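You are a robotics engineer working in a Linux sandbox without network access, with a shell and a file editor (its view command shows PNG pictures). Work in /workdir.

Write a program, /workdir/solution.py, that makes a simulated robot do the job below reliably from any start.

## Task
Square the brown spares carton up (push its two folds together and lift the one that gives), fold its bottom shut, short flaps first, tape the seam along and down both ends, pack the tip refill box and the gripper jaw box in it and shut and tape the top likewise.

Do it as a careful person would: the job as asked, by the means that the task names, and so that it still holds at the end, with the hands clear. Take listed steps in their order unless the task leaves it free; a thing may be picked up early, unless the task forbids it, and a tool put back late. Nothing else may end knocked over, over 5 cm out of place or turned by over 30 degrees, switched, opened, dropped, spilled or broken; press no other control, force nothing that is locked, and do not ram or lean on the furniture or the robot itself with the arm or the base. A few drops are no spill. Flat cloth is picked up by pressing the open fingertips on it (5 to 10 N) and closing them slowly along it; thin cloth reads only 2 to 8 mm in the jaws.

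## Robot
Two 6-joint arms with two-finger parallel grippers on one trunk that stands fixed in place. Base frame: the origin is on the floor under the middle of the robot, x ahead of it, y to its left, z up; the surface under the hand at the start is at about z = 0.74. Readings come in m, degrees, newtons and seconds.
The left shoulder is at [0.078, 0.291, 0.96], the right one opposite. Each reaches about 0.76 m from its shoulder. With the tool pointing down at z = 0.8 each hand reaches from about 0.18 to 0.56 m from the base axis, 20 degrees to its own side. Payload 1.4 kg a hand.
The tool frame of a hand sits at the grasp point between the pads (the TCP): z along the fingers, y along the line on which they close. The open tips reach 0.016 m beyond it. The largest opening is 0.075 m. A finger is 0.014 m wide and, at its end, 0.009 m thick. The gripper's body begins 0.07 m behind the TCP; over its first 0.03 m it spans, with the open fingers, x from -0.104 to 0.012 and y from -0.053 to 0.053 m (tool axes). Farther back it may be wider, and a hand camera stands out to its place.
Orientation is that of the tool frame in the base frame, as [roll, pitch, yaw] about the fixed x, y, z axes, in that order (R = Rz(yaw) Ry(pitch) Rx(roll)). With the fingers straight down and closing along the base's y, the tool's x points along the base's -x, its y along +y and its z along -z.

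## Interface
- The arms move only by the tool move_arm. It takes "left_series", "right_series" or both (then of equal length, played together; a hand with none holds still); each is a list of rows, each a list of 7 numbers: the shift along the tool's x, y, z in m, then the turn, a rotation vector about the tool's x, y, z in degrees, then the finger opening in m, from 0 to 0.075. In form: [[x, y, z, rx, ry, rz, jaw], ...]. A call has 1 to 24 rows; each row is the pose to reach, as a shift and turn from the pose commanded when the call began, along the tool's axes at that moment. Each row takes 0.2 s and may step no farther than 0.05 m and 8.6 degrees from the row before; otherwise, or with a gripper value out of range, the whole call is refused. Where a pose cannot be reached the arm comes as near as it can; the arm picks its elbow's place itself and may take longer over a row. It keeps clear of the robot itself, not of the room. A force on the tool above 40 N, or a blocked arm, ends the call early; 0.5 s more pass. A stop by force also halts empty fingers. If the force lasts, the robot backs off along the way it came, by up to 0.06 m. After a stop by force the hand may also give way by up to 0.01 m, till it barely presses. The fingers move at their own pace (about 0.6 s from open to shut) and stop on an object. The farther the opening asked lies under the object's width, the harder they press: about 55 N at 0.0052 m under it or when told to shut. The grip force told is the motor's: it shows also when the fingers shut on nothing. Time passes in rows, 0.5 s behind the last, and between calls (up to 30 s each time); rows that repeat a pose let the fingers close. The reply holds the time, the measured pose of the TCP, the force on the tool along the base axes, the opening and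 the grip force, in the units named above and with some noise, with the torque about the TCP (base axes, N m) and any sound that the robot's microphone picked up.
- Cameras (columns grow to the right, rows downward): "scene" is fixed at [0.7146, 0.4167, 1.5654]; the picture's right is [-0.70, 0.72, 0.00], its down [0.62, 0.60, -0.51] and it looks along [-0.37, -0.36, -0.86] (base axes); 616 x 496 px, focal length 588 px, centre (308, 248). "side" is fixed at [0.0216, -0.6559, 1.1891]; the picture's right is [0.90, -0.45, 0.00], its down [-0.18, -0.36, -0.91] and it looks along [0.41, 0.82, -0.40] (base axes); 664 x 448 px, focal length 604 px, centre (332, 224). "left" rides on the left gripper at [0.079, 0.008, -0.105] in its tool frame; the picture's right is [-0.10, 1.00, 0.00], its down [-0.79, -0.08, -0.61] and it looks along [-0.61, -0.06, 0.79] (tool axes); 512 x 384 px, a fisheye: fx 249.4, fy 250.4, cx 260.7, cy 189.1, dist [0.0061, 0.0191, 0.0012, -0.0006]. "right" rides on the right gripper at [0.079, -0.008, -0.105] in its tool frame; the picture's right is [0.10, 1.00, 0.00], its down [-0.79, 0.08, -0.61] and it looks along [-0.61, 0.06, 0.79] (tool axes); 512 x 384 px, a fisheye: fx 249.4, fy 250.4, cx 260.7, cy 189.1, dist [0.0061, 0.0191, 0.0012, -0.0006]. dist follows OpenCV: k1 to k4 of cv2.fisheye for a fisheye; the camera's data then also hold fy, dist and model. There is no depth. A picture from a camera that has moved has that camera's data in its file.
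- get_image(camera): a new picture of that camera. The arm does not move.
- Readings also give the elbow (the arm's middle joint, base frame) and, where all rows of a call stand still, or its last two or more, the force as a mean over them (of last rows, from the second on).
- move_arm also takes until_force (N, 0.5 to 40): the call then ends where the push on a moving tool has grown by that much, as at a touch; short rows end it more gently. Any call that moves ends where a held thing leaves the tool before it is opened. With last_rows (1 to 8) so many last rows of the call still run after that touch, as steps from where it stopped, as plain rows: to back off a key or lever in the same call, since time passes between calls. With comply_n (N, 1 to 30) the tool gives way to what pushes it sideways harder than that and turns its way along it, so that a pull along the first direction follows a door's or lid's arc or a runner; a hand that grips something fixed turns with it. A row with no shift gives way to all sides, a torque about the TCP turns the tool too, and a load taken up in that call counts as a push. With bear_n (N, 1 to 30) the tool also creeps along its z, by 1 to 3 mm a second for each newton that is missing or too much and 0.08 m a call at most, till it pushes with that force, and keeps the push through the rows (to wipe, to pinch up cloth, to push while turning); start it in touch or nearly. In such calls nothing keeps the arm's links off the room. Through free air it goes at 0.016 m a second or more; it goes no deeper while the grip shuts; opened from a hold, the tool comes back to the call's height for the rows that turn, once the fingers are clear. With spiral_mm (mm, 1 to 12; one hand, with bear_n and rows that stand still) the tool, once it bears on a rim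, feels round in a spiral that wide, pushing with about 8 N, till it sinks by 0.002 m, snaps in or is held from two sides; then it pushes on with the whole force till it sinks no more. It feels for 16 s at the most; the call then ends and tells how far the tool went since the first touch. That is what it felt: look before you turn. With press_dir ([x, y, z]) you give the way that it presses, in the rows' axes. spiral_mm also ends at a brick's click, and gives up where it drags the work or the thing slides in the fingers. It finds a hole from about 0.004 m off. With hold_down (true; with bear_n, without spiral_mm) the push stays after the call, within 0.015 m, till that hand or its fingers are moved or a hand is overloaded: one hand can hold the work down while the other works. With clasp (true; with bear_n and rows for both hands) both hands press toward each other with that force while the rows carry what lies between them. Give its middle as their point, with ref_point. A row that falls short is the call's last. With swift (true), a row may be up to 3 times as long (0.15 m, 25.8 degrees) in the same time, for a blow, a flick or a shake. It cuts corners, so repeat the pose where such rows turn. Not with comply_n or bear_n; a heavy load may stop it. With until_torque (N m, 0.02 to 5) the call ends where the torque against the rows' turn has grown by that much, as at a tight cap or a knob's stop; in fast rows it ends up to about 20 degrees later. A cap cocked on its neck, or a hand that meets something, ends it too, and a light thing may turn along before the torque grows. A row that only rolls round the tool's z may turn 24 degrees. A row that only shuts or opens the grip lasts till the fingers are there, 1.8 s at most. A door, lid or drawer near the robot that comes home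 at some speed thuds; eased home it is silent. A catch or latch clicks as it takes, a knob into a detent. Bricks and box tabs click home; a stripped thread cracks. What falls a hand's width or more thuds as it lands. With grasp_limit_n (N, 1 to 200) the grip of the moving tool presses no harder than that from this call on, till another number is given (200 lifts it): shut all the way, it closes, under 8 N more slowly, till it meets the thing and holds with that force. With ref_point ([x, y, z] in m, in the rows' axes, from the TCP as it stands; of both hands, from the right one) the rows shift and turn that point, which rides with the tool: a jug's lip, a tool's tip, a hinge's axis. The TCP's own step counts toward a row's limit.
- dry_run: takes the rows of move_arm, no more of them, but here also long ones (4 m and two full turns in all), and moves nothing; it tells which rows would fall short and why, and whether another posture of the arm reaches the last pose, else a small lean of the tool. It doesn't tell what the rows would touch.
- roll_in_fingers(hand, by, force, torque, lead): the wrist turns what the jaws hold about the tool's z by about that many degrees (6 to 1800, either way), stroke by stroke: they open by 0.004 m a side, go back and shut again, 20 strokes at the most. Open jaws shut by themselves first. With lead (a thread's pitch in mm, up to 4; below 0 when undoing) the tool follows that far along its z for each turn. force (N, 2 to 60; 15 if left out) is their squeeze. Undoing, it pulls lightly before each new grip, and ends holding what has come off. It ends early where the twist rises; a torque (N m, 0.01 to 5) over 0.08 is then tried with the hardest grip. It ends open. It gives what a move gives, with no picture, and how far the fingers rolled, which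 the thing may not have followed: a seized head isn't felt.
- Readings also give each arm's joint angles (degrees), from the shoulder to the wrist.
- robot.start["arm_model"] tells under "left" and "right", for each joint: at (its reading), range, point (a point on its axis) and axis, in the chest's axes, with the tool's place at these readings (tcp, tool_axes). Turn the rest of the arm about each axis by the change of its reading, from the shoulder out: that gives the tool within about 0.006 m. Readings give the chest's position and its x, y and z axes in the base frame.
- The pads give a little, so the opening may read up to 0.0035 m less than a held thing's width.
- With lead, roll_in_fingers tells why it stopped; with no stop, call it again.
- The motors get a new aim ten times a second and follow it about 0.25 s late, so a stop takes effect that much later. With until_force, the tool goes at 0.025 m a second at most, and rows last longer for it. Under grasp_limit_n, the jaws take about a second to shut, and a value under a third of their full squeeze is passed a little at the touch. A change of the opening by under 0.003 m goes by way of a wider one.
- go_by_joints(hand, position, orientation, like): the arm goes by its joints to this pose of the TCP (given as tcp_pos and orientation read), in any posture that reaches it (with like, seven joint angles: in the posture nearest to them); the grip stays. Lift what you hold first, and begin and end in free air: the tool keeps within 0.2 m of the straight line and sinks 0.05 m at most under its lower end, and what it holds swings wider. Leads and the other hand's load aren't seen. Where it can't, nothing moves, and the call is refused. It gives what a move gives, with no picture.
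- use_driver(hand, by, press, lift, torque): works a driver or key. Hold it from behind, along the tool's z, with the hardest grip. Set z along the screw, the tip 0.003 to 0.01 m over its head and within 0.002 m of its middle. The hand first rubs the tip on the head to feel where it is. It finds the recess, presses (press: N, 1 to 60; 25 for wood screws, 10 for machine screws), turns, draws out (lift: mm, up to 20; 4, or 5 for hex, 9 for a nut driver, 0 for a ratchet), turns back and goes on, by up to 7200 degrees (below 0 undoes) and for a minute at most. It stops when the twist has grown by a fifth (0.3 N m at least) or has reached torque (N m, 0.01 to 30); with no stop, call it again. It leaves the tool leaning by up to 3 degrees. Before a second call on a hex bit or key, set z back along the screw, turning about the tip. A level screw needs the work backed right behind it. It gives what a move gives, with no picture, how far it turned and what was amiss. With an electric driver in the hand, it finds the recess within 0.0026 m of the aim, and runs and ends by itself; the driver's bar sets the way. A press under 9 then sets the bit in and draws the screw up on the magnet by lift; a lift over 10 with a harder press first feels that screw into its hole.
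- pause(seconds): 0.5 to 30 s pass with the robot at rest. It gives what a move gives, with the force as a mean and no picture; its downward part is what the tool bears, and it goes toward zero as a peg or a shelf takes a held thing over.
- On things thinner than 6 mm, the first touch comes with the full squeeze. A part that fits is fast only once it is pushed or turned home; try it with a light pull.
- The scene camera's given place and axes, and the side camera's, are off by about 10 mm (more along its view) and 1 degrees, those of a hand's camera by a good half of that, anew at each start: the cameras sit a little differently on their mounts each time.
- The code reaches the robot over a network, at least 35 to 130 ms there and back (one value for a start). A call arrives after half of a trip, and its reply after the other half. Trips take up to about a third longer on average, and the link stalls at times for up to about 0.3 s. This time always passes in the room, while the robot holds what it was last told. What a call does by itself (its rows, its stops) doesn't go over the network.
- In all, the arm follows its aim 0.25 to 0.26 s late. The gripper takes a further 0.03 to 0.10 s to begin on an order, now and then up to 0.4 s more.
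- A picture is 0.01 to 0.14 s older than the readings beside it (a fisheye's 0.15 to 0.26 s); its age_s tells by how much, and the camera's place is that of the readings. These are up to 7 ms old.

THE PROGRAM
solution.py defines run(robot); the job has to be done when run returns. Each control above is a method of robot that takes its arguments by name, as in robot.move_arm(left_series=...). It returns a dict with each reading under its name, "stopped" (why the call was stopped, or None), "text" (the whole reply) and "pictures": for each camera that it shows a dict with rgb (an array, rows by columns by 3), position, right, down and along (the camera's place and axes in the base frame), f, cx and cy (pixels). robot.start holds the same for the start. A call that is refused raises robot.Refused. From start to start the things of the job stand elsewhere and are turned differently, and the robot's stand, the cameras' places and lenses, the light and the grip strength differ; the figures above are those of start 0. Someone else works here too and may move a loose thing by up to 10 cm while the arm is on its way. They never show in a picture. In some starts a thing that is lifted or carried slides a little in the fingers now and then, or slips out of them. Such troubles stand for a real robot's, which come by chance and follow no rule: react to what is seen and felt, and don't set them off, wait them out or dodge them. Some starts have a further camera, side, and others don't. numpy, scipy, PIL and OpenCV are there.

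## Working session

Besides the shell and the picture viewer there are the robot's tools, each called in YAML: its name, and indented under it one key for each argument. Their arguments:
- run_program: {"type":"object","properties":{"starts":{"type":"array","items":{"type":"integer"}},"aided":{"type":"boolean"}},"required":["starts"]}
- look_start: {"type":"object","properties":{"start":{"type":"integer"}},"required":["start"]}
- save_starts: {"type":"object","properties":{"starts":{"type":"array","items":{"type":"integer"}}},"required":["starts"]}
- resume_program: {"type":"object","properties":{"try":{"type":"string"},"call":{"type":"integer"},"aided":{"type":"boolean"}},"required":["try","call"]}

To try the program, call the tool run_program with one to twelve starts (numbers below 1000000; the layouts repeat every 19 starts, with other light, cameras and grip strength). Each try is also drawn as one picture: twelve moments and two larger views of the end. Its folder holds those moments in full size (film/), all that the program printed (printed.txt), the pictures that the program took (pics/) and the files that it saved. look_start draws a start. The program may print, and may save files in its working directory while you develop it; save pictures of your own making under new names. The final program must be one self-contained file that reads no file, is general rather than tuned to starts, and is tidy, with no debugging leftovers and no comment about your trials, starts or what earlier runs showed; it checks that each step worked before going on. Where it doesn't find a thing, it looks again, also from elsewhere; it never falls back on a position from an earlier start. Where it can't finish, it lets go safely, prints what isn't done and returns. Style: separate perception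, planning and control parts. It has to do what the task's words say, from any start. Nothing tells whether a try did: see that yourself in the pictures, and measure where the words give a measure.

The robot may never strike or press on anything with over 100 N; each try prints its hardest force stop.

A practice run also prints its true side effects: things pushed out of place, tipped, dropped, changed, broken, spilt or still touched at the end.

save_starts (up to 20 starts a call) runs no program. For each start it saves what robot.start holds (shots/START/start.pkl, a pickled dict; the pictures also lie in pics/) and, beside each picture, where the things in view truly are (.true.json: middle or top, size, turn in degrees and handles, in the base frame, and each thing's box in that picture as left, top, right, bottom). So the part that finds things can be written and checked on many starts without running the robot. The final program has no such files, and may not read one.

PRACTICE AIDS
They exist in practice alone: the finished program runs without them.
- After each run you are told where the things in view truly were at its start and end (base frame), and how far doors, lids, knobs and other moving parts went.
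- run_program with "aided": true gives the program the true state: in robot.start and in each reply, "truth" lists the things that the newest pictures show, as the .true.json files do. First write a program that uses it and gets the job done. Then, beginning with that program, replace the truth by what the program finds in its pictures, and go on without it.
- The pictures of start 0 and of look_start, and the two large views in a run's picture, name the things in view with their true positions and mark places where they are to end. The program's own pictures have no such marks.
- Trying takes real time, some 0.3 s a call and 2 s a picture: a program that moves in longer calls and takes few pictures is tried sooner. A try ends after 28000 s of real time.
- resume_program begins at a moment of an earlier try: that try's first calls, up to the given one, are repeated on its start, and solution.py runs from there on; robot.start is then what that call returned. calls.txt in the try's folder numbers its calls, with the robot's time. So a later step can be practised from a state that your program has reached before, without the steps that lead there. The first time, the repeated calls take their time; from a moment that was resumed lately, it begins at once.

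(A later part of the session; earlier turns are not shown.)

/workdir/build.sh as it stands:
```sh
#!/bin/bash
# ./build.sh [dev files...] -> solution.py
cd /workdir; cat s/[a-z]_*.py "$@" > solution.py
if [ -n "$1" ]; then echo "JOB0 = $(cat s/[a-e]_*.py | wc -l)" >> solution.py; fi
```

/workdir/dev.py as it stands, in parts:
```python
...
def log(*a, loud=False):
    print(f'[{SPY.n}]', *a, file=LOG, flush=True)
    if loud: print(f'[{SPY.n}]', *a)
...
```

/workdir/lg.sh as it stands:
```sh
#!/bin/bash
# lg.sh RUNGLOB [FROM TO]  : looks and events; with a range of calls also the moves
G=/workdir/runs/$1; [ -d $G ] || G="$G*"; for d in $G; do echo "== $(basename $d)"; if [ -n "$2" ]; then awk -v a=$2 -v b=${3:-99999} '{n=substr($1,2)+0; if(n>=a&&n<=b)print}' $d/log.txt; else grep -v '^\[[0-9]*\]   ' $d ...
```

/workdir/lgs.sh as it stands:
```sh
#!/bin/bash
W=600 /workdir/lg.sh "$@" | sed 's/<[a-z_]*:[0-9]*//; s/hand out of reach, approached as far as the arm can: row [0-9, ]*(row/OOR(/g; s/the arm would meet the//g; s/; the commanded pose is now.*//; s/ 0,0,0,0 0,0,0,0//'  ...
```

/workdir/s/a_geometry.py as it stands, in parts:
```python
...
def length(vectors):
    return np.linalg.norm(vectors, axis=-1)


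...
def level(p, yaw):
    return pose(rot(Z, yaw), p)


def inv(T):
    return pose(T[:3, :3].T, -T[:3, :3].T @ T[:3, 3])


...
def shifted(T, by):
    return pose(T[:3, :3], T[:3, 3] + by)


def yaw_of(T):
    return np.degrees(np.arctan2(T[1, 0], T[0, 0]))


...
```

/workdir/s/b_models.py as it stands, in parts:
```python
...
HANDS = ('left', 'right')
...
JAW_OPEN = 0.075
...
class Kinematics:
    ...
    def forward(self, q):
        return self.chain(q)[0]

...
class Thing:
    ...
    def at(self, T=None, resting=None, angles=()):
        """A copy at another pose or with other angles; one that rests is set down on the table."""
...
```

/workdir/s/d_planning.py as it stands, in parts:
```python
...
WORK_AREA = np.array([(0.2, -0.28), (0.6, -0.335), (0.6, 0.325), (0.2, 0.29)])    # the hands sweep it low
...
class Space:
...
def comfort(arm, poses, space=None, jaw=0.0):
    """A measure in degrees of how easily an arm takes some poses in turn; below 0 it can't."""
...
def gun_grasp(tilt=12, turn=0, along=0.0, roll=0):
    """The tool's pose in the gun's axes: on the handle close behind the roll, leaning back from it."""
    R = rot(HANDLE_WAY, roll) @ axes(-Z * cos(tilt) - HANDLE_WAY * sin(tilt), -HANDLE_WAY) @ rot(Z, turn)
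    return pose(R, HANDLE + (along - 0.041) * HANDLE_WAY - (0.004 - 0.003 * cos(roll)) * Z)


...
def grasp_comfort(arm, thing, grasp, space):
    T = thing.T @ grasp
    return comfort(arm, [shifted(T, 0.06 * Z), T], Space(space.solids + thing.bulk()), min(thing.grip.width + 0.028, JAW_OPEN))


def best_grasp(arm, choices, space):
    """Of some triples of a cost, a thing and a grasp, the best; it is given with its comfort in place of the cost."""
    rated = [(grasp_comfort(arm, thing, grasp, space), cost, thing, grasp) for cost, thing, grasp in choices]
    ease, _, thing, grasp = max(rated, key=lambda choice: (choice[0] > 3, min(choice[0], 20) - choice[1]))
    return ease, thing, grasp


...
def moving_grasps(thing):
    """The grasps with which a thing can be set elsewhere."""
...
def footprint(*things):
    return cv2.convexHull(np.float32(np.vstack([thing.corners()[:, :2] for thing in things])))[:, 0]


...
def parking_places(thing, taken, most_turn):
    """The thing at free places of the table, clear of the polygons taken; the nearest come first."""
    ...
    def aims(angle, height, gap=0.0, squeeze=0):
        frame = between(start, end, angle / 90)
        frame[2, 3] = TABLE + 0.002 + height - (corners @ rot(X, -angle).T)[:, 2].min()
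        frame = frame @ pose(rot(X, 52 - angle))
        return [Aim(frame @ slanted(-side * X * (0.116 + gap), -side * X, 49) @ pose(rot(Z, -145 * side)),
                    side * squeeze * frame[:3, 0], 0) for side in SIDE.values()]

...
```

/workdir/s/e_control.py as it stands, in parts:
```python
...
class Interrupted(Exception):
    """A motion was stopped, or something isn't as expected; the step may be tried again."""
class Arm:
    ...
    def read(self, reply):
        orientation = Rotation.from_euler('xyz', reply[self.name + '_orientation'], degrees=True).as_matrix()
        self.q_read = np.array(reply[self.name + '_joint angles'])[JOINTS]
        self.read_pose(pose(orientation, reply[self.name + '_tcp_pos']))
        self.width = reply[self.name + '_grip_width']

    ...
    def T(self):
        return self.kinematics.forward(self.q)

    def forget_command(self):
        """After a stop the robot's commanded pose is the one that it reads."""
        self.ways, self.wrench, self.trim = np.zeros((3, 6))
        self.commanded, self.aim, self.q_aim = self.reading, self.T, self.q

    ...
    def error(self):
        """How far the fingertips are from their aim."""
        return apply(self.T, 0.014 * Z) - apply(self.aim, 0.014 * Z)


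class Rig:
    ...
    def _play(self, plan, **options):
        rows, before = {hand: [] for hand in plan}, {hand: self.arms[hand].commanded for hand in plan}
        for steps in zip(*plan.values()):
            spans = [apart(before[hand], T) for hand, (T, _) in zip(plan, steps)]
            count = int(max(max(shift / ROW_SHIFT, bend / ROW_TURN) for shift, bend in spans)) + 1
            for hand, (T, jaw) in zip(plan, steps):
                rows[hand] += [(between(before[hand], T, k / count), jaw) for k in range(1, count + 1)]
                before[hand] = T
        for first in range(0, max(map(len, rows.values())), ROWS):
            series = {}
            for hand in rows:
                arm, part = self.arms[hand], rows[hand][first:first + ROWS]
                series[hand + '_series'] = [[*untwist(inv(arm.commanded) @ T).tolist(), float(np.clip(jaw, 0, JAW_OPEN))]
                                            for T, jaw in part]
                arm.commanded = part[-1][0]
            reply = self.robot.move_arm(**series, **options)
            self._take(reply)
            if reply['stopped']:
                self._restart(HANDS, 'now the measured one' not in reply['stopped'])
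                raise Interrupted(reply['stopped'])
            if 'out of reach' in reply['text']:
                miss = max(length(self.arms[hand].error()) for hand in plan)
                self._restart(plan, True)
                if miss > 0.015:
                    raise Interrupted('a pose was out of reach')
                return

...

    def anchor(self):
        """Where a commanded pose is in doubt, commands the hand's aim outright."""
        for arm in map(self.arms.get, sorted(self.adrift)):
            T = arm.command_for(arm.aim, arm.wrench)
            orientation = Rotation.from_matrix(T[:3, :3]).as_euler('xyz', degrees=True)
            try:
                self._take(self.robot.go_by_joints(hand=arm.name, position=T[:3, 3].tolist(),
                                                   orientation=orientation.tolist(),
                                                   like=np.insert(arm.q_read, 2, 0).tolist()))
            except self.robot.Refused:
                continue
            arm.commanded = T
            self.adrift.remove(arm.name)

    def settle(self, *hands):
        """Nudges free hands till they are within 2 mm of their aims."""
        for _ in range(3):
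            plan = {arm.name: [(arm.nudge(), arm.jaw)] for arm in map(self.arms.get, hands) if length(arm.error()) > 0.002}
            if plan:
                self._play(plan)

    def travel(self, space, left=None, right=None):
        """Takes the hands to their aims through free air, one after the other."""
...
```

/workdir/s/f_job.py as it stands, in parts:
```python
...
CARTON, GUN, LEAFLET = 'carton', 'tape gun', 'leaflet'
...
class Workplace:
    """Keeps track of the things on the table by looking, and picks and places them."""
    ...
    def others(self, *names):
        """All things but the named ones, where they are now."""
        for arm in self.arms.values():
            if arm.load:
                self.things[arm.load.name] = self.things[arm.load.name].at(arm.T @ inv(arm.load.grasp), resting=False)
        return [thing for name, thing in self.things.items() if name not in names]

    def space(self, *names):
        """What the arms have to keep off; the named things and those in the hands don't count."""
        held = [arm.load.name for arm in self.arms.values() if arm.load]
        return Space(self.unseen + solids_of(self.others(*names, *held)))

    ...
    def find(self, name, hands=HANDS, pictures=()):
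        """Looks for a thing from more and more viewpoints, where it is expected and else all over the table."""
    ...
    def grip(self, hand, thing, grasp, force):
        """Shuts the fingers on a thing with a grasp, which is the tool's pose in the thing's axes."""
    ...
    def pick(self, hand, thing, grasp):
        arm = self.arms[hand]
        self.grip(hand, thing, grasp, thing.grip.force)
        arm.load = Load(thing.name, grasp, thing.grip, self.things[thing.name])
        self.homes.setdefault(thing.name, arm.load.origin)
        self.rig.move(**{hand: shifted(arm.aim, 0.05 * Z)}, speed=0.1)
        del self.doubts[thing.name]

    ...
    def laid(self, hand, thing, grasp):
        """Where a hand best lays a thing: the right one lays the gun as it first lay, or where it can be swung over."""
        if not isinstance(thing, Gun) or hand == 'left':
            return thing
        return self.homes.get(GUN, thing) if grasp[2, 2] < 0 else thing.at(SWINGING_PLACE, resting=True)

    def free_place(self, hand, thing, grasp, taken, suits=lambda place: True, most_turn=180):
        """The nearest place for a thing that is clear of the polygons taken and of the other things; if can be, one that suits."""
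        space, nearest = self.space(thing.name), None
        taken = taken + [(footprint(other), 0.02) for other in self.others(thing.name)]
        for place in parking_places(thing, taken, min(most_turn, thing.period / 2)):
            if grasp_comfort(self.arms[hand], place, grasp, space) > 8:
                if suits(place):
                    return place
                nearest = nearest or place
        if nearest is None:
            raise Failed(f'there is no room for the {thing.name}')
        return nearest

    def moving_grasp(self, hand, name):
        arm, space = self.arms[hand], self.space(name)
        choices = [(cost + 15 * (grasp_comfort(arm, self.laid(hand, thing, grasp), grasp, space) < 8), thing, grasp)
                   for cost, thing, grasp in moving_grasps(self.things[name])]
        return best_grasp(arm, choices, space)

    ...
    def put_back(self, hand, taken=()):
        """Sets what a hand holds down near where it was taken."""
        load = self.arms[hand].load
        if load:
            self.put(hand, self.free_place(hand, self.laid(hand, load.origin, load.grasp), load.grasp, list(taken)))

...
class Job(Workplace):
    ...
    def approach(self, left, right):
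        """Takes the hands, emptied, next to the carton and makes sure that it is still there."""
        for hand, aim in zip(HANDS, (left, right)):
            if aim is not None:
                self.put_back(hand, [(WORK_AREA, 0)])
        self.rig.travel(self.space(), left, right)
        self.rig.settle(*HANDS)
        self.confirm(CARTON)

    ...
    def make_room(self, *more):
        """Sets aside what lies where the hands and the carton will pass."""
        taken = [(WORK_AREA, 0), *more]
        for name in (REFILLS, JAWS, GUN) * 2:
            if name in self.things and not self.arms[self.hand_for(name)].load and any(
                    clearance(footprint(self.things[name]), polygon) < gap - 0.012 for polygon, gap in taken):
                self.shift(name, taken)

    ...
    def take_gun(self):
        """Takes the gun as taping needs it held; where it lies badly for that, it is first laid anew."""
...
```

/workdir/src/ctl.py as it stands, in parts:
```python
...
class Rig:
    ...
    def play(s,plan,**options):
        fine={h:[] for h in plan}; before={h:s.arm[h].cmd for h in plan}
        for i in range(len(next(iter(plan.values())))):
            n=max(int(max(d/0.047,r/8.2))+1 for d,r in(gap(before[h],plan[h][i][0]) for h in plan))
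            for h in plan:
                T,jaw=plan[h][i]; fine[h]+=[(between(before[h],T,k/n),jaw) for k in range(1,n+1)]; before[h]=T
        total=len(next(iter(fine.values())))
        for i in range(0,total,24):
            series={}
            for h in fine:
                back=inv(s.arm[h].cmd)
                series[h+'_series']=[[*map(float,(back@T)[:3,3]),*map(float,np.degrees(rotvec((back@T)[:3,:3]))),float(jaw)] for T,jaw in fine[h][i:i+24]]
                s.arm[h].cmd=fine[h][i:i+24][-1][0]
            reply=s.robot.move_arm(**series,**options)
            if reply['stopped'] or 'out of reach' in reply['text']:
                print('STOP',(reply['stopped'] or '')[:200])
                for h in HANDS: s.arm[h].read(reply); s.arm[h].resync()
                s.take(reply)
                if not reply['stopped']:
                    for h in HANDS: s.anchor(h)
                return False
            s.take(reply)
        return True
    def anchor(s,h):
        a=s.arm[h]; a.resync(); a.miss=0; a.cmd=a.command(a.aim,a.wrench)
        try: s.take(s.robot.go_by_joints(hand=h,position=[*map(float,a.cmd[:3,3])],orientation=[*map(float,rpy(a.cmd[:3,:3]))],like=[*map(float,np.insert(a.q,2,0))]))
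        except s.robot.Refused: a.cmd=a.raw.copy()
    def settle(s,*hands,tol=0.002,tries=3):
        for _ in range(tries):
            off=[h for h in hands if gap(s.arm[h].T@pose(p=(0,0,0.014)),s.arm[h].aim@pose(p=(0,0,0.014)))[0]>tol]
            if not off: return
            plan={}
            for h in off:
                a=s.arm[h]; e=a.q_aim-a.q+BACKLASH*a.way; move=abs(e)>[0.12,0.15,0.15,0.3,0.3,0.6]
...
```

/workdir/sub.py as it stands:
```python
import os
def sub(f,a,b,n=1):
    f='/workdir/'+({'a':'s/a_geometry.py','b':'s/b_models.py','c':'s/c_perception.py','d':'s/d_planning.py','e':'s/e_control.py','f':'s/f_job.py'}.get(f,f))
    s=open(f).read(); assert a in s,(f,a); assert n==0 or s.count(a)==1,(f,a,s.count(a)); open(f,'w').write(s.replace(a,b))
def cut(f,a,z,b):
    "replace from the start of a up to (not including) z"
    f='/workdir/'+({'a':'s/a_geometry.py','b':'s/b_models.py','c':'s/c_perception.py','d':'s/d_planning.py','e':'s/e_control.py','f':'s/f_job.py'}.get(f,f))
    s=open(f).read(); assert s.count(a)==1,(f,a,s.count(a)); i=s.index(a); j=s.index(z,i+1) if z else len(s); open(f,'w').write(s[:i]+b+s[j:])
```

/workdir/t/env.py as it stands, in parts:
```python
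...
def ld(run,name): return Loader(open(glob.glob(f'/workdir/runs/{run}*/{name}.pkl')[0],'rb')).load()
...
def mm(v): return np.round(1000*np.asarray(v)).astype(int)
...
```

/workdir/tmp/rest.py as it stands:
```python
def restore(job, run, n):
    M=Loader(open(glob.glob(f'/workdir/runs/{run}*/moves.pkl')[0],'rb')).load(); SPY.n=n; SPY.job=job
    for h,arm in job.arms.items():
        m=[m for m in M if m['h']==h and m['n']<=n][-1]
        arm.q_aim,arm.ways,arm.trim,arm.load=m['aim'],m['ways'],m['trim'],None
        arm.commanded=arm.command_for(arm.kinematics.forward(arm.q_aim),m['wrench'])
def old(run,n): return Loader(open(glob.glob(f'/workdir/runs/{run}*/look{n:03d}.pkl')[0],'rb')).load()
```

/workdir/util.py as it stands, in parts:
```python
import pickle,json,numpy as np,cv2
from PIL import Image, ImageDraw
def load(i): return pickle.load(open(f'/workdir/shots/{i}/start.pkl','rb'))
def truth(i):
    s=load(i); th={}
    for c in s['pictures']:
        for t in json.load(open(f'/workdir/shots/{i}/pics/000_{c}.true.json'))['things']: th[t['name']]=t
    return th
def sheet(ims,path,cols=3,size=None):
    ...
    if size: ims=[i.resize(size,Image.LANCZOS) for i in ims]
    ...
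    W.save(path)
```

View /workdir/tmp/a.png

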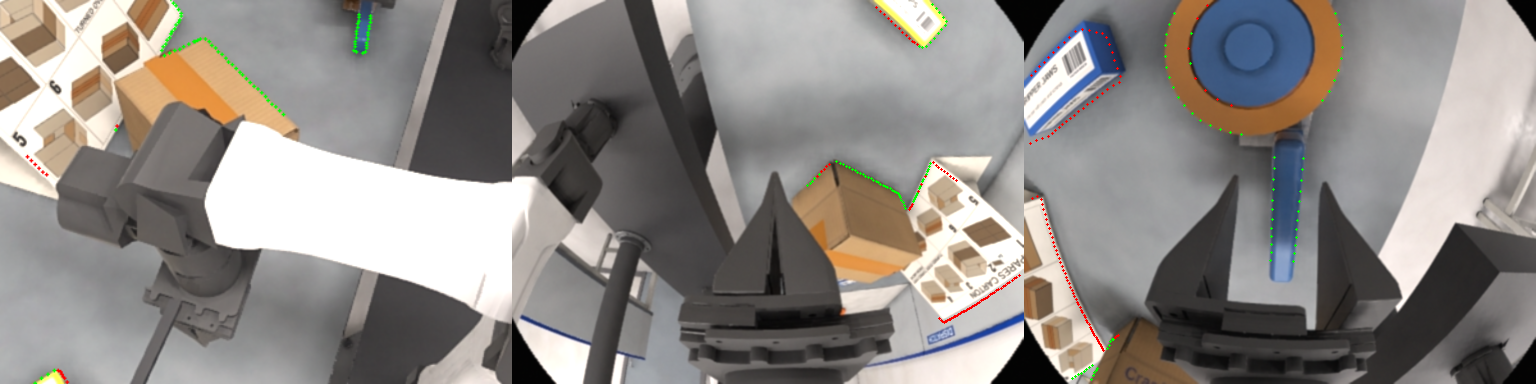

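```bash
cd /workdir; export OMP_NUM_THREADS=1; python3 - <<'E'
exec(open('/workdir/t/env.py').read())
print(K['right'].low,K['right'].high)
for m in ld('077_start40','moves'):
    if 384<=m['n']<=402 or 293<=m['n']<=299: print(m['n'],m['w'][:10],m['aim'],m['q']-m['aim'],m['ways'],m['trim'],m['rows'])
E
grep -E "^\[(38[4-9]|39[0-9])\]" runs/077_start40/log.txt | cut -c1-250
```

```text
[-148.  -88.    2.  -88.    2. -118.] [173. 118. 175.  88. 178. 118.]
295 grip:154<p [ -16.8   15.9  148.9   10.4  101.  -113.4] [0.  0.2 0.7 0.2 0.5 1. ] [-1.   1.   1.  -1.   1.  -0.7] [0. 0. 0. 0. 0. 0.] 5
296 grip:157<p [ -16.8   15.9  148.9   10.4  101.  -113.4] [ 0.1  0.   0.4 -0.7  0.3  1.1] [-1. -1. -1. -1. -1. -1.] [0.  0.5 0.5 0.  0.5 0.6] 1
297 grip:158<p [ -16.8   15.9  148.9   10.4  101.  -113.4] [ 0.   0.  -0.  -0.3 -0.1  1.1] [-1. -1. -1. -1. -1. -1.] [0.  0.5 0.5 0.  0.5 0.6] 8
298 pick:167<t [ -16.8    3.9  145.5   25.9  101.  -113.4] [-0.  -0.3 -0.4 -1.3  0.2  1. ] [-1. -1. -1.  1. -1. -1.] [0. 0. 0. 0. 0. 0.] 3
299 go:145<tap [  5.4  22.7  71.3  14.4  41.3 -13.6] [ 0.3 -0.1  0.3 -0.1  0.1  0.4] [ 1.  1. -1. -1. -1.  1.] [0. 0. 0. 0. 0. 0.] 23
384 go:145<gri [ -17.3    3.1  143.2   28.6  100.9 -115.1] [ 0.4  0.6 -0.2 -0.7  0.   3.3] [-1.  1. -1. -1. -1. -1.] [0. 0. 0. 0. 0. 0.] 3
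388 grip:154<p [ -18.    16.5  148.    10.3  100.9 -115.5] [ 0.1  0.3  0.6  0.2 -0.7  3.2] [-1.  1.  1. -1. -1. -1.] [0. 0. 0. 0. 0. 0.] 5
389 grip:157<p [ -18.    16.5  148.    10.3  100.9 -115.5] [ 0.1  0.2  0.4 -0.9 -0.6  3.3] [-1. -1. -1. -1.  1. -1.] [ 0.   0.5  0.5  0.  -0.5 -2.5] 1
390 grip:157<p [ -18.    16.5  148.    10.3  100.9 -115.5] [ 0.1  0.1 -0.3 -0.4  0.3  3.2] [-1. -1. -1.  1.  1. -1.] [ 0.   0.5  0.1 -0.6 -0.  -5.2] 1
391 grip:157<p [ -18.    16.5  148.    10.3  100.9 -115.5] [0.  0.2 0.1 0.4 0.4 3.3] [-1. -1.  1.  1.  1. -1.] [ 0.   0.5 -0.5 -0.3 -0.  -7.7] 1
392 grip:158<p [ -18.    16.5  148.    10.3  100.9 -115.5] [ 0.1  0.2  0.1 -0.   0.4  2.9] [-1. -1.  1.  1.  1. -1.] [ 0.   0.5 -0.5 -0.3 -0.  -7.7] 8
393 pick:167<t [ -18.     4.7  144.6   25.5  100.9 -115.5] [ 0.1 -0.3 -0.6 -1.5  1.3  2.8] [-1. -1. -1.  1.  1. -1.] [0. 0. 0. 0. 0. 0.] 3
394 go:145<put [ -11.7    3.2  146.3   26.8  101.4 -108.2] [-0.  -0.2 -0.   0.2  2.   0.3] [ 1. -1.  1.  1.  1.  1.] [0. 0. 0. 0. 0. 0.] 3
395 put:188<st [ -11.7   11.4  149.    15.9  101.4 -108.2] [ 0.2 -0.7 -0.  -0.7  7.3  1.1] [ 1.  1.  1. -1.  1.  1.] [0. 0. 0. 0. 0. 0.] 3
396 put:189<st [ -11.7   11.4  149.    15.9  101.4 -108.2] [ 0.2 -0.1  0.  -1.4  8.1  1.2] [-1.  1.  1.  1. -1. -1.] [ 0.2  0.5  0.  -0.6  0.5  0.6] 1
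397 put:189<st [ -11.7   11.4  149.    15.9  101.4 -108.2] [-0.4 -0.1  0.1 -0.7  5.9 -0.2] [-1.  1.  1.  1. -1. -1.] [-0.   0.5  0.   0.5 -6.  -0.3] 1
398 put:189<st [ -11.7   11.4  149.    15.9  101.4 -108.2] [-0.4 -0.1  0.1  0.3  0.1 -0.6] [ 1.  1.  1.  1. -1. -1.] [ -0.2   0.5   0.    1.  -10.7  -0.3] 1
399 put:190<st [ -11.7   15.3  149.8   11.2  101.4 -108.2] [-0.2 -1.9  0.2  1.2  1.8 -0.6] [ 1.  1.  1. -1. -1. -1.] [0. 0. 0. 0. 0. 0.] 3
400 release:18 [ -11.7   15.3  149.8   11.2  101.4 -108.2] [-0.1 -1.8  0.4  0.9  1.6 -0.7] [ 1.  1.  1. -1. -1. -1.] [0. 0. 0. 0. 0. 0.] 1
401 release:18 [ -11.7   15.3  149.8   11.2  101.4 -108.2] [-0.1  0.6  0.8 -1.  -0.6 -1.1] [ 1.  1.  1. -1. -1. -1.] [0. 0. 0. 0. 0. 0.] 5
402 leave:197< [ -11.7   -2.5  142.9   35.9  101.4 -108.2] [-0.  -0.2  0.  -1.3 -0.9 -1.2] [ 1. -1. -1.  1. -1. -1.] [0. 0. 0. 0. 0. 0.] 4
[384]   go:145<grip:151 r e[ 1  0 -1] w50 F[-1  0  0] | [429 -30 861] y-35 r0 p0 w87 90,95,90,95
[387] L35 confirm:82<grip:152 tape gun seen 79/86 s3.0 0s [ 275 -638  769] y-1 err [-2 -5  0] 0.4
[388]   grip:154<pick:164 r e[-8  4 -4] w50 F[1 0 1] 
[389]   grip:157<pick:164 r e[-2  2 -2] w50 F[1 1 0] 
[390]   grip:157<pick:164 r e[ 1 -2  1] w50 F[ 0  0 -1] 
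[391]   grip:157<pick:164 r e[-6  0 -1] w50 F[ 1  0 -2] 
[392]   grip:158<pick:164 r e[-4 -1 -1] w22 F[1 0 1] 
[393]   pick:167<take_gun:614 r e[ 8 -7  6] w26 F[ 0  0 -4] 
[394]   go:145<put:187 r e[-2 -6  3] w22 F[ 2  0 -4] 
[395]   put:188<stow_gun:677 r e[ -1 -21  14] w22 F[0 2 2] 
[396]   put:189<stow_gun:677 r e[  0 -23  14] w22 F[0 0 2] 
[397]   put:189<stow_gun:677 r e[ -3 -18   9] w22 F[-1 -1  2] 
[398]   put:189<stow_gun:677 r e[-2 -1  0] w22 F[-1 -2  2] 
[399]   put:190<stow_gun:677 r e[-1 -6  9] w22 F[-5  3 12] 
```

```bash
cd /workdir; export OMP_NUM_THREADS=1; python3 - <<'E'
exec(open('/workdir/t/env.py').read())
M=[m for m in ld('077_start40','moves') if m['h']=='right' and 299<=m['n']<=342]
for m in M: print(m['n'],m['w'][:14],mm(K['right'].forward(m['aim'])[:3,3]),mm(K['right'].forward(m['q'])[:3,3]),mm((K['right'].forward(m['q'])@inv(gun_grasp()))[:3,3]))
E
```

```text
299 go:145<tape:62 [ 585 -132 1146] [ 584 -130 1144] [ 553 -113  955]
300 tape:630<close [ 585 -132 1136] [ 584 -129 1133] [ 550 -111  945]
303 approach:303<t [ 585 -132 1136] [ 586 -128 1130] [ 554 -111  941]
304 approach:303<t [ 583 -132 1121] [ 583 -132 1121] [ 547 -118  933]
306 back_off:247 [ 583 -132 1121] [ 585 -132 1122] [ 550 -118  933]
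311 go:145<tape:62 [ 581 -144 1129] [ 581 -144 1129] [ 531 -153  944]
313 back_off:247 [ 581 -144 1129] [ 585 -144 1123] [ 534 -154  938]
317 go:145<tape:62 [ 578 -141 1138] [ 578 -141 1138] [ 526 -144  953]
319 back_off:247 [ 578 -141 1138] [ 579 -141 1138] [ 528 -145  953]
320 retreat:257<ba [ 562 -164 1179] [ 565 -163 1182] [ 521 -166  995]
324 go:145<tape:62 [ 579 -141 1147] [ 582 -141 1141] [ 536 -145  955]
325 tape:630<close [ 579 -141 1137] [ 583 -141 1128] [ 534 -145  942]
328 approach:303<t [ 574 -140 1119] [ 574 -140 1119] [ 515 -144  936]
330 back_off:247 [ 574 -140 1119] [ 581 -141 1117] [ 524 -145  934]
332 retreat:257<ba [ 559 -163 1160] [ 566 -161 1166] [ 519 -165  980]
336 go:145<tape:62 [ 580 -139 1147] [ 579 -138 1143] [ 529 -147  958]
337 tape:630<close [ 580 -139 1137] [ 583 -138 1129] [ 531 -148  945]
340 approach:303<t [ 580 -139 1137] [ 581 -137 1136] [ 535 -148  949]
341 approach:303<t [ 580 -139 1137] [ 582 -137 1138] [ 539 -148  951]
342 approach:303<t [ 580 -139 1137] [ 581 -140 1135] [ 534 -151  949]
```

```bash
cd /workdir; export OMP_NUM_THREADS=1; python3 - <<'E'
from sub import *
cut('e',"            if reply['stopped']:\n","    def anchor(self):",'''            if reply['stopped'] or 'out of reach' in reply['text']:
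                return self._ended_early(list(plan), reply['stopped'])

    def _ended_early(self, hands, stop):
        """Goes on from where the hands are, which is only roughly what is commanded, if they all but got to their aims.

        A loaded arm at rest lags so far that the robot may take it for blocked.
        """
        miss = max(length(self.arms[hand].error()) for hand in hands)
        lagging = stop and 'blocked;' in stop and not any(arm.wrench.any() for arm in self.arms.values())
        for hand in HANDS if stop else hands:
            self.arms[hand].forget_command()
            self.adrift.add(hand)
        if 'now the measured one' not in (stop or ''):
            self.anchor()
        if miss > (0.025 if lagging else 0.015) or stop and not lagging:
            raise Interrupted(stop or 'a pose was out of reach')

''')
sub('f',"""        for hand, aim in zip(HANDS, (left, right)):
            if aim is not None:
                self.put_back(hand, [(WORK_AREA, 0)])
        self.rig.travel(self.space(), left, right)
        self.rig.settle(*HANDS)
""","""        hands = [hand for hand, aim in zip(HANDS, (left, right)) if aim is not None]
        for hand in hands:
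            self.put_back(hand, [(WORK_AREA, 0)])
        self.rig.travel(self.space(), left, right)
        self.rig.settle(*hands)
""")
E
grep -n "_restart" s/*.py dev.py t/*.py tmp/rest.py; sed -n 120,200p dev.py
```

```text
    if r[0] > 0.005: log('route lack', a[0].name, mm(r[0]), where())
    return r
_Int = Interrupted.__init__
def Int(self, *a):
    _Int(self, *a); log('INTERRUPTED', where(), str(a[0])[:110], loud=True); SPY.ints = SPY.__dict__.get('ints', 0) + 1
    if SPY.ints > globals().get('INTS', 3): raise SystemExit
Interrupted.__init__ = Int
_find = Workplace.find
def find_(self, *a, **k):
    r = _find(self, *a, **k); keep(f'state{SPY.n:04d}.pkl', (SPY.t, SPY.step, self)); return r
Workplace.find = find_
_attempt = Workplace.attempt
def attempt(self, step, *a):
    SPY.step += 1; SPY.job = self
    if SPY.step < SPY.first: return
    log('STEP', self.steps()[SPY.step][0], f'{SPY.t:.0f}s cpu {time.process_time():.0f}'); keep(f'state{SPY.n:04d}.pkl', (SPY.t, SPY.step, self))
    if SPY.step > globals().get('LAST', 99): raise SystemExit
    return _attempt(self, step, *a)
Workplace.attempt = attempt
_run, _Job = run, Job
def run(robot):
    global SPY
    SPY = Spy(robot); SPY.step, SPY.first = -1, 0
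    if robot.start['t'] > 0:
        SPY.start = dict(robot.start)
        _, SPY.first, job = Loader(open(glob.glob(f'/workdir/runs/{RESUME[0]}*/state{RESUME[1]:04d}.pkl')[0], 'rb')).load(); SPY.n = RESUME[1]
        for arm in job.arms.values(): arm.read(robot.start)
        Job.__init__ = lambda self, robot: (self.__dict__.update(job.__dict__), globals().get('on_resume', lambda j: 0)(self))[0]
    try: _run(SPY)
    except SystemExit: pass
    keep('moves.pkl', MOVES)
    log('END', f'{SPY.t:.0f}s cpu {time.process_time():.0f}', loud=True)
_seen_grasp = seen_grasp
def seen_grasp(picture, mount, thing, grasp):
    g = _seen_grasp(picture, mount, thing, grasp); r = list(LASTFIT.values())[-1]; SPY.looks += 1
    keep(f'look{SPY.looks:03d}.pkl', dict(pictures=[picture.args], mount=mount, thing=thing, grasp=grasp, g=g))
    log(f'L{SPY.looks}', where(), f'grasp {r.found[0]:.0f}/{r.expected[0]:.0f}', untwist(inv(g) @ grasp) * [1e3, 1e3, 1e3, 1, 1, 1]); return g
_taped_shares = taped_shares
def taped_shares(pictures, carton, others):
    r = _taped_shares(pictures, carton, others); log('tape', (100 * r).round(), loud=True); return r
_shows_inside = shows_inside
def shows_inside(picture, carton, box):
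    r = _shows_inside(picture, carton, box); t = SPY.truth.get(box.name); c = true_thing(carton)
    log('inside', r, t and c and (mm(apply(inv(floor_of(c)), t['centre'])), round(wrapped(t['yaw'] - yaw_of(c.T), 180)))); return r
```

```bash
cd /workdir; cat > tmp/x.py <<'E'
INTS=8
RESUME=('077_start39',727)
WATCH={'pick':['scene'],'put':['scene']}
E
./build.sh dev.py tmp/x.py; python3 -c "import ast;ast.parse(open('solution.py').read())"
```

```text
(no output)
```

resume_program:
  try: "077_start39"
  call: 727
  aided: true

```text
start 39: the program ran to its end; ended at 1425 s after 4 calls; force stops 2, the hardest at 40 N; side effects: none; picture: runs/078_start39/film.png
truly, at the start (base frame, m): brown spares carton middle [0.455, 0.088, 0.742], turned -106.0 degrees; tip refill box middle [0.516, 0.347, 0.761], turned 1.0 degrees; brown spares carton inside top [0.412, 0.1, 0.813], turned -106.0 degrees; gripper jaw box middle [0.578, -0.242, 0.758], turned -132.0 degrees; blue tape gun middle [0.38, -0.329, 0.769], turned -82.0 degrees; brown spares carton right top flap middle [0.486, -0.103, 0.744], turned to -0.0 degrees (shut 90.0, open 0.0); brown spares carton right wall middle [0.407, -0.081, 0.744], turned to 2.0 degrees (shut 90.0, open 0.0)
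truly, at the end (base frame, m): brown spares carton middle [0.465, 0.034, 0.792], turned -32.0 degrees; tip refill box middle [0.381, -0.047, 0.768], turned -33.0 degrees; brown spares carton inside top [0.426, -0.027, 0.748], turned -32.0 degrees; gripper jaw box middle [0.422, 0.012, 0.765], turned -26.0 degrees; brown spares carton back top flap middle [0.406, -0.066, 0.866], turned to 51.0 degrees (shut 90.0, open 0.0); brown spares carton back wall middle [0.391, -0.089, 0.792], turned to 91.5 degrees (shut 90.0, open 0.0); brown spares carton right top flap middle [0.488, -0.067, 0.836], turned to 95.4 degrees (shut 90.0, open 0.0); brown spares carton left top flap middle [0.368, 0.011, 0.84], turned to 88.0 degrees (shut 90.0, open 0.0); brown spares carton left wall middle [0.337, 0.029, 0.792], turned to 88.5 degrees (shut 90.0, open 0.0); brown spares carton front top flap middle [0.45, 0.01, 0.865], turned to 51.0 degrees (shut 90.0, open 0.0); brown spares carton right wall middle [0.518, -0.085, 0.792], turned to 88.5 degrees (shut 90.0, open 0.0); brown spares carton back bottom flap middle [0.41, -0.059, 0.742], turned to 90.0 degrees (shut 90.0, open 0.0); brown spares carton right bottom flap middle [0.487, -0.067, 0.745], turned to 89.7 degrees (shut 90.0, open 0.0); brown spares carton left bottom flap middle [0.368, 0.011, 0.745], turned to 89.7 degrees (shut 90.0, open 0.0); brown spares carton front bottom flap middle [0.446, 0.004, 0.742], turned to 90.0 degrees (shut 90.0, open 0.0)
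truly, parts that move: brown spares carton right top flap turns from 90 (shut) to 0 (open) degrees: -0 at the start, -42.7 to 160.4 on the way, 95.4 at the end; brown spares carton right wall turns from 90 (shut) to 0 (open) degrees: 2 at the start, 2 to 135 on the way, 88.5 at the end; brown spares carton front bottom flap turns from 90 (shut) to 0 (open) degrees: 0 at the start, -1.5 to 90.6 on the way, 90 at the end; brown spares carton left bottom flap turns from 90 (shut) to 0 (open) degrees: 0 at the start, 0 to 160.4 on the way, 89.7 at the end; brown spares carton back bottom flap turns from 90 (shut) to 0 (open) degrees: 0 at the start, -1.5 to 90.5 on the way, 90 at the end; brown spares carton right bottom flap turns from 90 (shut) to 0 (open) degrees: -0 at the start, -0 to 160.1 on the way, 89.7 at the end; brown spares carton left wall turns from 90 (shut) to 0 (open) degrees: 2 at the start, 2 to 135 on the way, 88.5 at the end; brown spares carton back wall turns from 90 (shut) to 0 (open) degrees: 178 at the start, 45 to 178 on the way, 91.5 at the end
Gave up: there is no room for the tape gun. Not done: fold the top shut and tape it; take the hands away.
[731] END 1425s cpu 115
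```

```bash
cd /workdir; export OMP_NUM_THREADS=1; cat > tmp/t1.py <<'E'
exec(open('/workdir/t/env.py').read())
_,_,job=ld('077_start39','state0727')
t=time.time()
for h in HANDS:
    e,th,g=job.moving_grasp(h,GUN); print(h,e,g[:3,2],mm(g[:3,3]),g[:3,0],time.time()-t)
e,th,g=job.moving_grasp('left',GUN); sp=job.space(GUN)
taken=[(footprint(o),0.02) for o in job.others(GUN)]; n=0; out=[]
for p in parking_places(th,taken,180):
    n+=1
    if n%7: continue
    c=grasp_comfort(job.arms['left'],p,g,sp)
    if c>0: out.append((c,mm(p.T[:2,3]),round(yaw_of(p.T))))
print(n,len(out),out[:20],time.time()-t)
E
python3 tmp/t1.py
```

```text
left 3.132534968582854 [ 0.3 -0.7 -0.6] [  2 222  -3] [ 0.2  0.7 -0.7] 15.887155055999756
right -1.892696812336253 [ 0.2  0.7 -0.7] [  6 192  -3] [ 0.4 -0.7 -0.7] 26.549567461013794
1905 38 [(np.float64(3.1063185766477353), array([469,  87]), -8), (np.float64(3.055705982565946), array([469,  87]), 7), (np.float64(3.1204862102118347), array([ 429, -313]), 37), (np.float64(3.028060926519369), array([589,  67]), 37), (np.float64(3.0205049063071843), array([409, 127]), 7), (np.float64(0.40033014120840343), array([ 289, -313]), 7), (np.float64(3.1296723499380597), array([509, 107]), 37), (np.float64(3.1330066877901053), array([569, 107]), 37), (np.float64(3.0885860969389145), array([469, 167]), 7), (np.float64(3.135029639311957), array([489, 127]), 37), (np.float64(3.132955348585884), array([ 429, -393]), 37), (np.float64(3.132932062988656), array([569,  67]), 67), (np.float64(3.131581130690184), array([489, 147]), 37), (np.float64(3.1316017543824937), array([ 369, -433]), 7), (np.float64(3.1277117510921193), array([ 329, -413]), 7), (np.float64(3.134775831398604), array([ 409, -453]), 7), (np.float64(3.1330131563007213), array([589,  87]), 67), (np.float64(3.1345138345936863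), array([ 469, -433]), 37), (np.float64(3.1331632745125826), array([569, 167]), 37), (np.float64(3.0294213460419583), array([589, 167]), 37)] 57.566553354263306
```

```bash
cd /workdir; export OMP_NUM_THREADS=1; grep -n "grasp_comfort" s/*.py; python3 - <<'E'
from sub import *
sub('d',"""def best_grasp(arm""","""def placing_comfort(arm, thing, grasp, space):
    \"\"\"As grasp_comfort, but without what is the same at every place: the fingers' gaps to the thing and to the table.\"\"\"
    T = thing.T @ grasp
    return comfort(arm, [shifted(T, 0.06 * Z), shifted(T, 0.008 * Z)], space, min(thing.grip.width + 0.028, JAW_OPEN))


def best_grasp(arm""")
sub('f',"if grasp_comfort(self.arms[hand], place, grasp, space) > 8:","if placing_comfort(self.arms[hand], place, grasp, space) > 8:")
sub('f',"15 * (grasp_comfort(arm, self.laid(","15 * (placing_comfort(arm, self.laid(")
E
cat > tmp/t1.py <<'E'
exec(open('/workdir/t/env.py').read())
_,_,job=ld('077_start39','state0727')
t=time.time()
Workplace.pick=lambda s,h,th,g: print('pick',h,g[:3,2],mm(g[:3,3]),time.time()-t)
def put(s,h,p): print('put',h,mm(p.T[:3,3]),yaw_of(p.T),time.time()-t); s.things[p.name]=p
Workplace.put=put
job.make_room()
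E
python3 tmp/t1.py
```

```text
s/d_planning.py:218:def grasp_comfort(arm, thing, grasp, space):
s/d_planning.py:225:    rated = [(grasp_comfort(arm, thing, grasp, space), cost, thing, grasp) for cost, thing, grasp in choices]
s/f_job.py:211:            if grasp_comfort(self.arms[hand], place, grasp, space) > 8:
s/f_job.py:221:        choices = [(cost + 15 * (grasp_comfort(arm, self.laid(hand, thing, grasp), grasp, space) < 8), thing, grasp)
s/f_job.py:611:            return grasp_comfort(arm, gun, gun_grasp(), self.space(GUN))
pick left [ 0.3 -0.7 -0.6] [  2 222  -3] 35.12289905548096
put left [ 429 -313  769] 37.275263179436394 35.123313903808594
pick right [ 0.  -0.2 -1. ] [  6 192  -3] 37.754002809524536
put right [ 318 -508  769] -61.043905610215795 37.75434684753418
```

```bash
cd /workdir; ./build.sh dev.py tmp/x.py
```

```text
(no output)
```

resume_program:
  try: "077_start39"
  call: 727
  aided: true

```text
start 39: the program ran to its end; ended at 1691 s after 149 calls; force stops 0; side effects: none; picture: runs/079_start39/film.png
truly, at the start (base frame, m): brown spares carton middle [0.455, 0.088, 0.742], turned -106.0 degrees; tip refill box middle [0.516, 0.347, 0.761], turned 1.0 degrees; brown spares carton inside top [0.412, 0.1, 0.813], turned -106.0 degrees; gripper jaw box middle [0.578, -0.242, 0.758], turned -132.0 degrees; blue tape gun middle [0.38, -0.329, 0.769], turned -82.0 degrees; brown spares carton right top flap middle [0.486, -0.103, 0.744], turned to -0.0 degrees (shut 90.0, open 0.0); brown spares carton right wall middle [0.407, -0.081, 0.744], turned to 2.0 degrees (shut 90.0, open 0.0)
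truly, at the end (base frame, m): brown spares carton middle [0.464, 0.035, 0.792], turned -32.0 degrees; blue tape gun middle [0.377, -0.332, 0.769], turned -80.0 degrees; brown spares carton back top flap middle [0.409, -0.058, 0.843], turned to 90.2 degrees (shut 90.0, open 0.0); brown spares carton back wall middle [0.39, -0.089, 0.792], turned to 91.5 degrees (shut 90.0, open 0.0); brown spares carton right top flap middle [0.487, -0.066, 0.836], turned to 95.4 degrees (shut 90.0, open 0.0); brown spares carton left top flap middle [0.367, 0.012, 0.839], turned to 90.0 degrees (shut 90.0, open 0.0); brown spares carton left wall middle [0.337, 0.03, 0.792], turned to 88.5 degrees (shut 90.0, open 0.0); brown spares carton front top flap middle [0.445, 0.005, 0.843], turned to 90.3 degrees (shut 90.0, open 0.0); brown spares carton right wall middle [0.517, -0.084, 0.792], turned to 88.5 degrees (shut 90.0, open 0.0); brown spares carton front bottom flap middle [0.445, 0.005, 0.742], turned to 90.0 degrees (shut 90.0, open 0.0)
truly, parts that move: brown spares carton right top flap turns from 90 (shut) to 0 (open) degrees: -0 at the start, -0 to 95.4 on the way, 95.4 at the end; brown spares carton right wall turns from 90 (shut) to 0 (open) degrees: 2 at the start, 2 to 88.5 on the way, 88.5 at the end; brown spares carton front top flap turns from 90 (shut) to 0 (open) degrees: 51 at the start, 51 to 90.4 on the way, 90.3 at the end; brown spares carton back top flap turns from 90 (shut) to 0 (open) degrees: 51 at the start, 51 to 90.4 on the way, 90.2 at the end; brown spares carton left top flap turns from 90 (shut) to 0 (open) degrees: 88 at the start, 88 to 90.7 on the way, 90 at the end; brown spares carton left wall turns from 90 (shut) to 0 (open) degrees: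 88.5 at the start, 88.5 to 88.5 on the way, 88.5 at the end; brown spares carton back wall turns from 90 (shut) to 0 (open) degrees: 91.5 at the start, 91.5 to 91.5 on the way, 91.5 at the end; brown spares carton front bottom flap turns from 90 (shut) to 0 (open) degrees: 90 at the start, 90 to 90 on the way, 90 at the end
[732] INTERRUPTED confirm:88<grip:152 the tape gun has moved
[853] INTERRUPTED put:188<stow_gun:688 stopped in row 1 (right hand): the held thing left the tool; the commanded pose is now the measured one
[874] tape [100. 100. 100.]
The carton is packed, shut and taped.
[876] END 1691s cpu 89
```

```bash
cd /workdir; C=150 ./lgs.sh 079_start39 728 812; ls runs/079_start39/w*; python3 - <<'E'
import cv2,glob,numpy as np
f=sorted(glob.glob('/workdir/runs/079_start39/w*.jpg'))[:8]
ims=[cv2.resize(cv2.imread(x)[0:440,60:560],(375,330)) for x in f]
while len(ims)<8: ims.append(ims[0]*0)
cv2.imwrite('/workdir/tmp/a.png',np.vstack([np.hstack(ims[:4]),np.hstack(ims[4:])]))
E
```

```text
== 079_start39
[728] go:145 l e[4 5 0] w50 F[-3 -1 0] | [428 -36 792] y-33 r0 p0 w92 51,95,51,88
[729] go:145 r e[-5 -2 0] w0 F[1 1 0] 
[732] L1 confirm:82 tape gun lost 0s [509 -133 769] y-23
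[732] INTERRUPTED confirm:88 the tape gun has moved
[734] back_off:257 l e[5 2 4] w50 F[-2 0 0] r e[-6 -3 0] w0 F[1 0 0] 
[735] view:58 l e[1 0 0] w50 F[1 -1 0] 
[736] view:58 r e[-1 1 -3] w0 F[-2 0 -1] 
[739] L2 find:69 tape gun seen 121/150 s6.0 10s [430 -806 775] y178
[740] go:145 l e[0 -1 0] w50 F[0 0 -1] 
[742] go:145 r e[-5 0 0] w50 F[-2 2 -1] | [428 -36 792] y-33 r1 p0 w92 51,97,51,88
[745] L3 confirm:82 tape gun seen 93/104 s3.3 0s [430 -806 773] y178 err [-2 -8 0] 0.3
[746] grip:154 r e[-3 -2 0] w50 F[0 0 0] 
[747] grip:157 r e[1 -2 -1] w50 F[-2 1 0] 
[748] grip:157 r e[3 -2 1] w50 F[-2 2 0] 
[749] grip:157 r e[0 0 0] w50 F[0 -1 0] 
[750] grip:158 r e[-2 1 0] w22 F[0 -1 3] | [428 -36 792] y-33 r0 p0 w92 51,97,51,88
[751] pick:167 r e[3 1 -3] w21 F[1 0 -4] 
[753] go:145 r e[1 3 -1] w21 F[2 -1 -4] | [428 -36 792] y-33 r0 p-0 w92 51,95,51,88
[754] put:188 r e[-3 4 -1] w21 F[0 1 -4] 
[756] put:189 r e[1 0 -1] w21 F[1 0 -4] 
[758] put:190 r e[-3 0 0] w21 F[0 1 -3] 
[760] release:180 r e[-5 0 -2] w21 F[1 0 1] 
[761] release:181 r e[-4 0 -2] w46 F[0 0 0] 
[762] leave:197 r e[2 -4 1] w46 F[0 1 -1] 
[765] L4 find:69 tape gun seen 91/99 s3.4 0s [504 -606 774] y-123 err [-1 -13 3] 1.3
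[766] go:145 r e[-2 4 -1] w50 F[-1 2 0] 
[769] L5 confirm:82 tape gun seen 79/82 s3.5 0s [502 -606 774] y-123 err [-3 -13 3] 1.4
[770] grip:154 r e[-3 4 -1] w50 F[0 0 1] 
[771] grip:157 r e[0 -1 -2] w50 F[0 0 0] 
[772] grip:158 r e[-1 -3 -2] w22 F[-1 0 0] 
[776] swing_gun_over:633 r e[3 1 1] w28 F[-2 3 -1] | [428 -36 792] y-33 r1 p0 w92 51,97,51,88
[777] release:180 r e[3 1 1] w28 F[-1 2 0] 
[778] release:181 r e[3 -1 1] w47 F[-1 1 1] 
[779] leave:197 r e[3 0 -4] w47 F[0 1 -1] 
[782] L6 find:69 tape gun seen 118/121 s3.1 0s [374 -373 769] y-156 err [-3 -5 1] 0.6
[783] go:145 r e[-6 1 -6] w50 F[2 -2 0] | [428 -36 792] y-33 r0 p0 w92 51,97,51,88
[786] L7 confirm:82 tape gun seen 131/137 s2.8 0s [371 -374 769] y-155 err [-5 -5 1] 0.5
[787] grip:154 r e[-3 -1 0] w50 F[0 0 0] | [428 -36 792] y-33 r1 p0 w92 51,97,51,88
[788] grip:157 r e[1 -1 -1] w50 F[-3 1 1] 
[789] grip:158 r e[2 -1 0] w22 F[-2 0 2] 
[790] pick:167 r e[2 1 -4] w22 F[1 0 -4] 
[793] go:145 r e[0 3 -2] w22 F[1 0 -4] | [428 -36 792] y-33 r0 p-0 w92 51,95,51,88
[794] put:188 r e[-5 2 0] w22 F[-1 -2 -2] 
[796] put:189 r e[2 2 -1] w22 F[0 -1 -3] 
[798] put:189 r e[0 0 -2] w22 F[0 -1 -3] 
[800] put:190 r e[-1 -6 2] w22 F[0 1 -1] 
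[802] release:180 r e[-1 -6 1] w22 F[1 0 8] 
[803] release:181 r e[-1 -5 -1] w47 F[0 0 1] 
[804] leave:197 r e[5 -5 2] w47 F[1 0 0] 
[807] L8 find:69 tape gun seen 93/93 s2.9 0s [349 -499 769] y1 err [3 -6 0] 0.4
[808] go:145 r e[-2 -1 -2] w50 F[0 0 2] | [428 -36 792] y-33 r0 p0 w92 51,95,51,88
[811] L9 confirm:82 tape gun seen 80/81 s3.1 0s [349 -498 769] y2 err [2 -5 0] 0.7
[812] grip:154 r e[-6 -3 -1] w50 F[0 -2 1] 
runs/079_start39/w0751_scene.jpg
runs/079_start39/w0754_scene.jpg
runs/079_start39/w0756_scene.jpg
runs/079_start39/w0758_scene.jpg
runs/079_start39/w0790_scene.jpg
runs/079_start39/w0794_scene.jpg
runs/079_start39/w0796_scene.jpg
runs/079_start39/w0798_scene.jpg
runs/079_start39/w0800_scene.jpg
runs/079_start39/w0815_scene.jpg
runs/079_start39/w0853_scene.jpg
```

View /workdir/tmp/a.png

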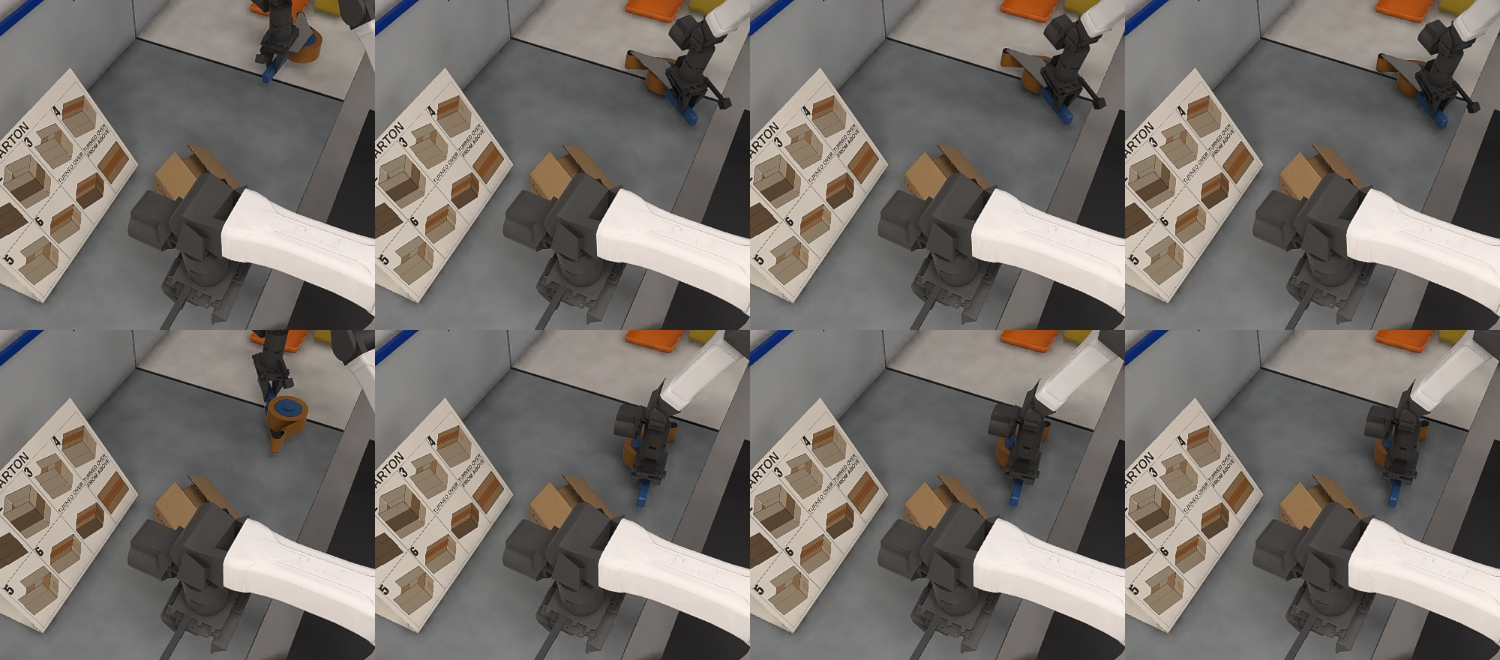

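```bash
cd /workdir; cat > tmp/x.py <<'E'
INTS=6
RESUME=('077_start39',727)
WATCH={'pick':['scene'],'put':['scene']}
def on_resume(job):
    SPY.job=job
    job.find(GUN); job.take_gun(); job.put('right',job.homes[GUN])
    gun=job.things[GUN]; target=gun.at(level([0.5,-0.165,0.77],-26)); sp=job.space(GUN)
    ch=[c for c in moving_grasps(target) if grasp_comfort(job.arms['right'],gun,c[2],sp)>2]
    e,th,g=best_grasp(job.arms['right'],ch,sp); log('STAGE',e,g[:3,2],mm(g[:3,3]),loud=True)
    job.pick('right',gun,g); job.put('right',target)
    _mg=Workplace.moving_grasp; N=[0]
    def mg(self,hand,name):
        r=_mg(self,hand,name); log('MG',hand,r[0],r[2][:3,2],mm(r[2][:3,3]),loud=True); N[0]+=1
        return (-9,*r[1:]) if N[0]==1 else r
    Workplace.moving_grasp=mg
    job.make_room(); raise SystemExit
E
./build.sh dev.py tmp/x.py
```

```text
(no output)
```

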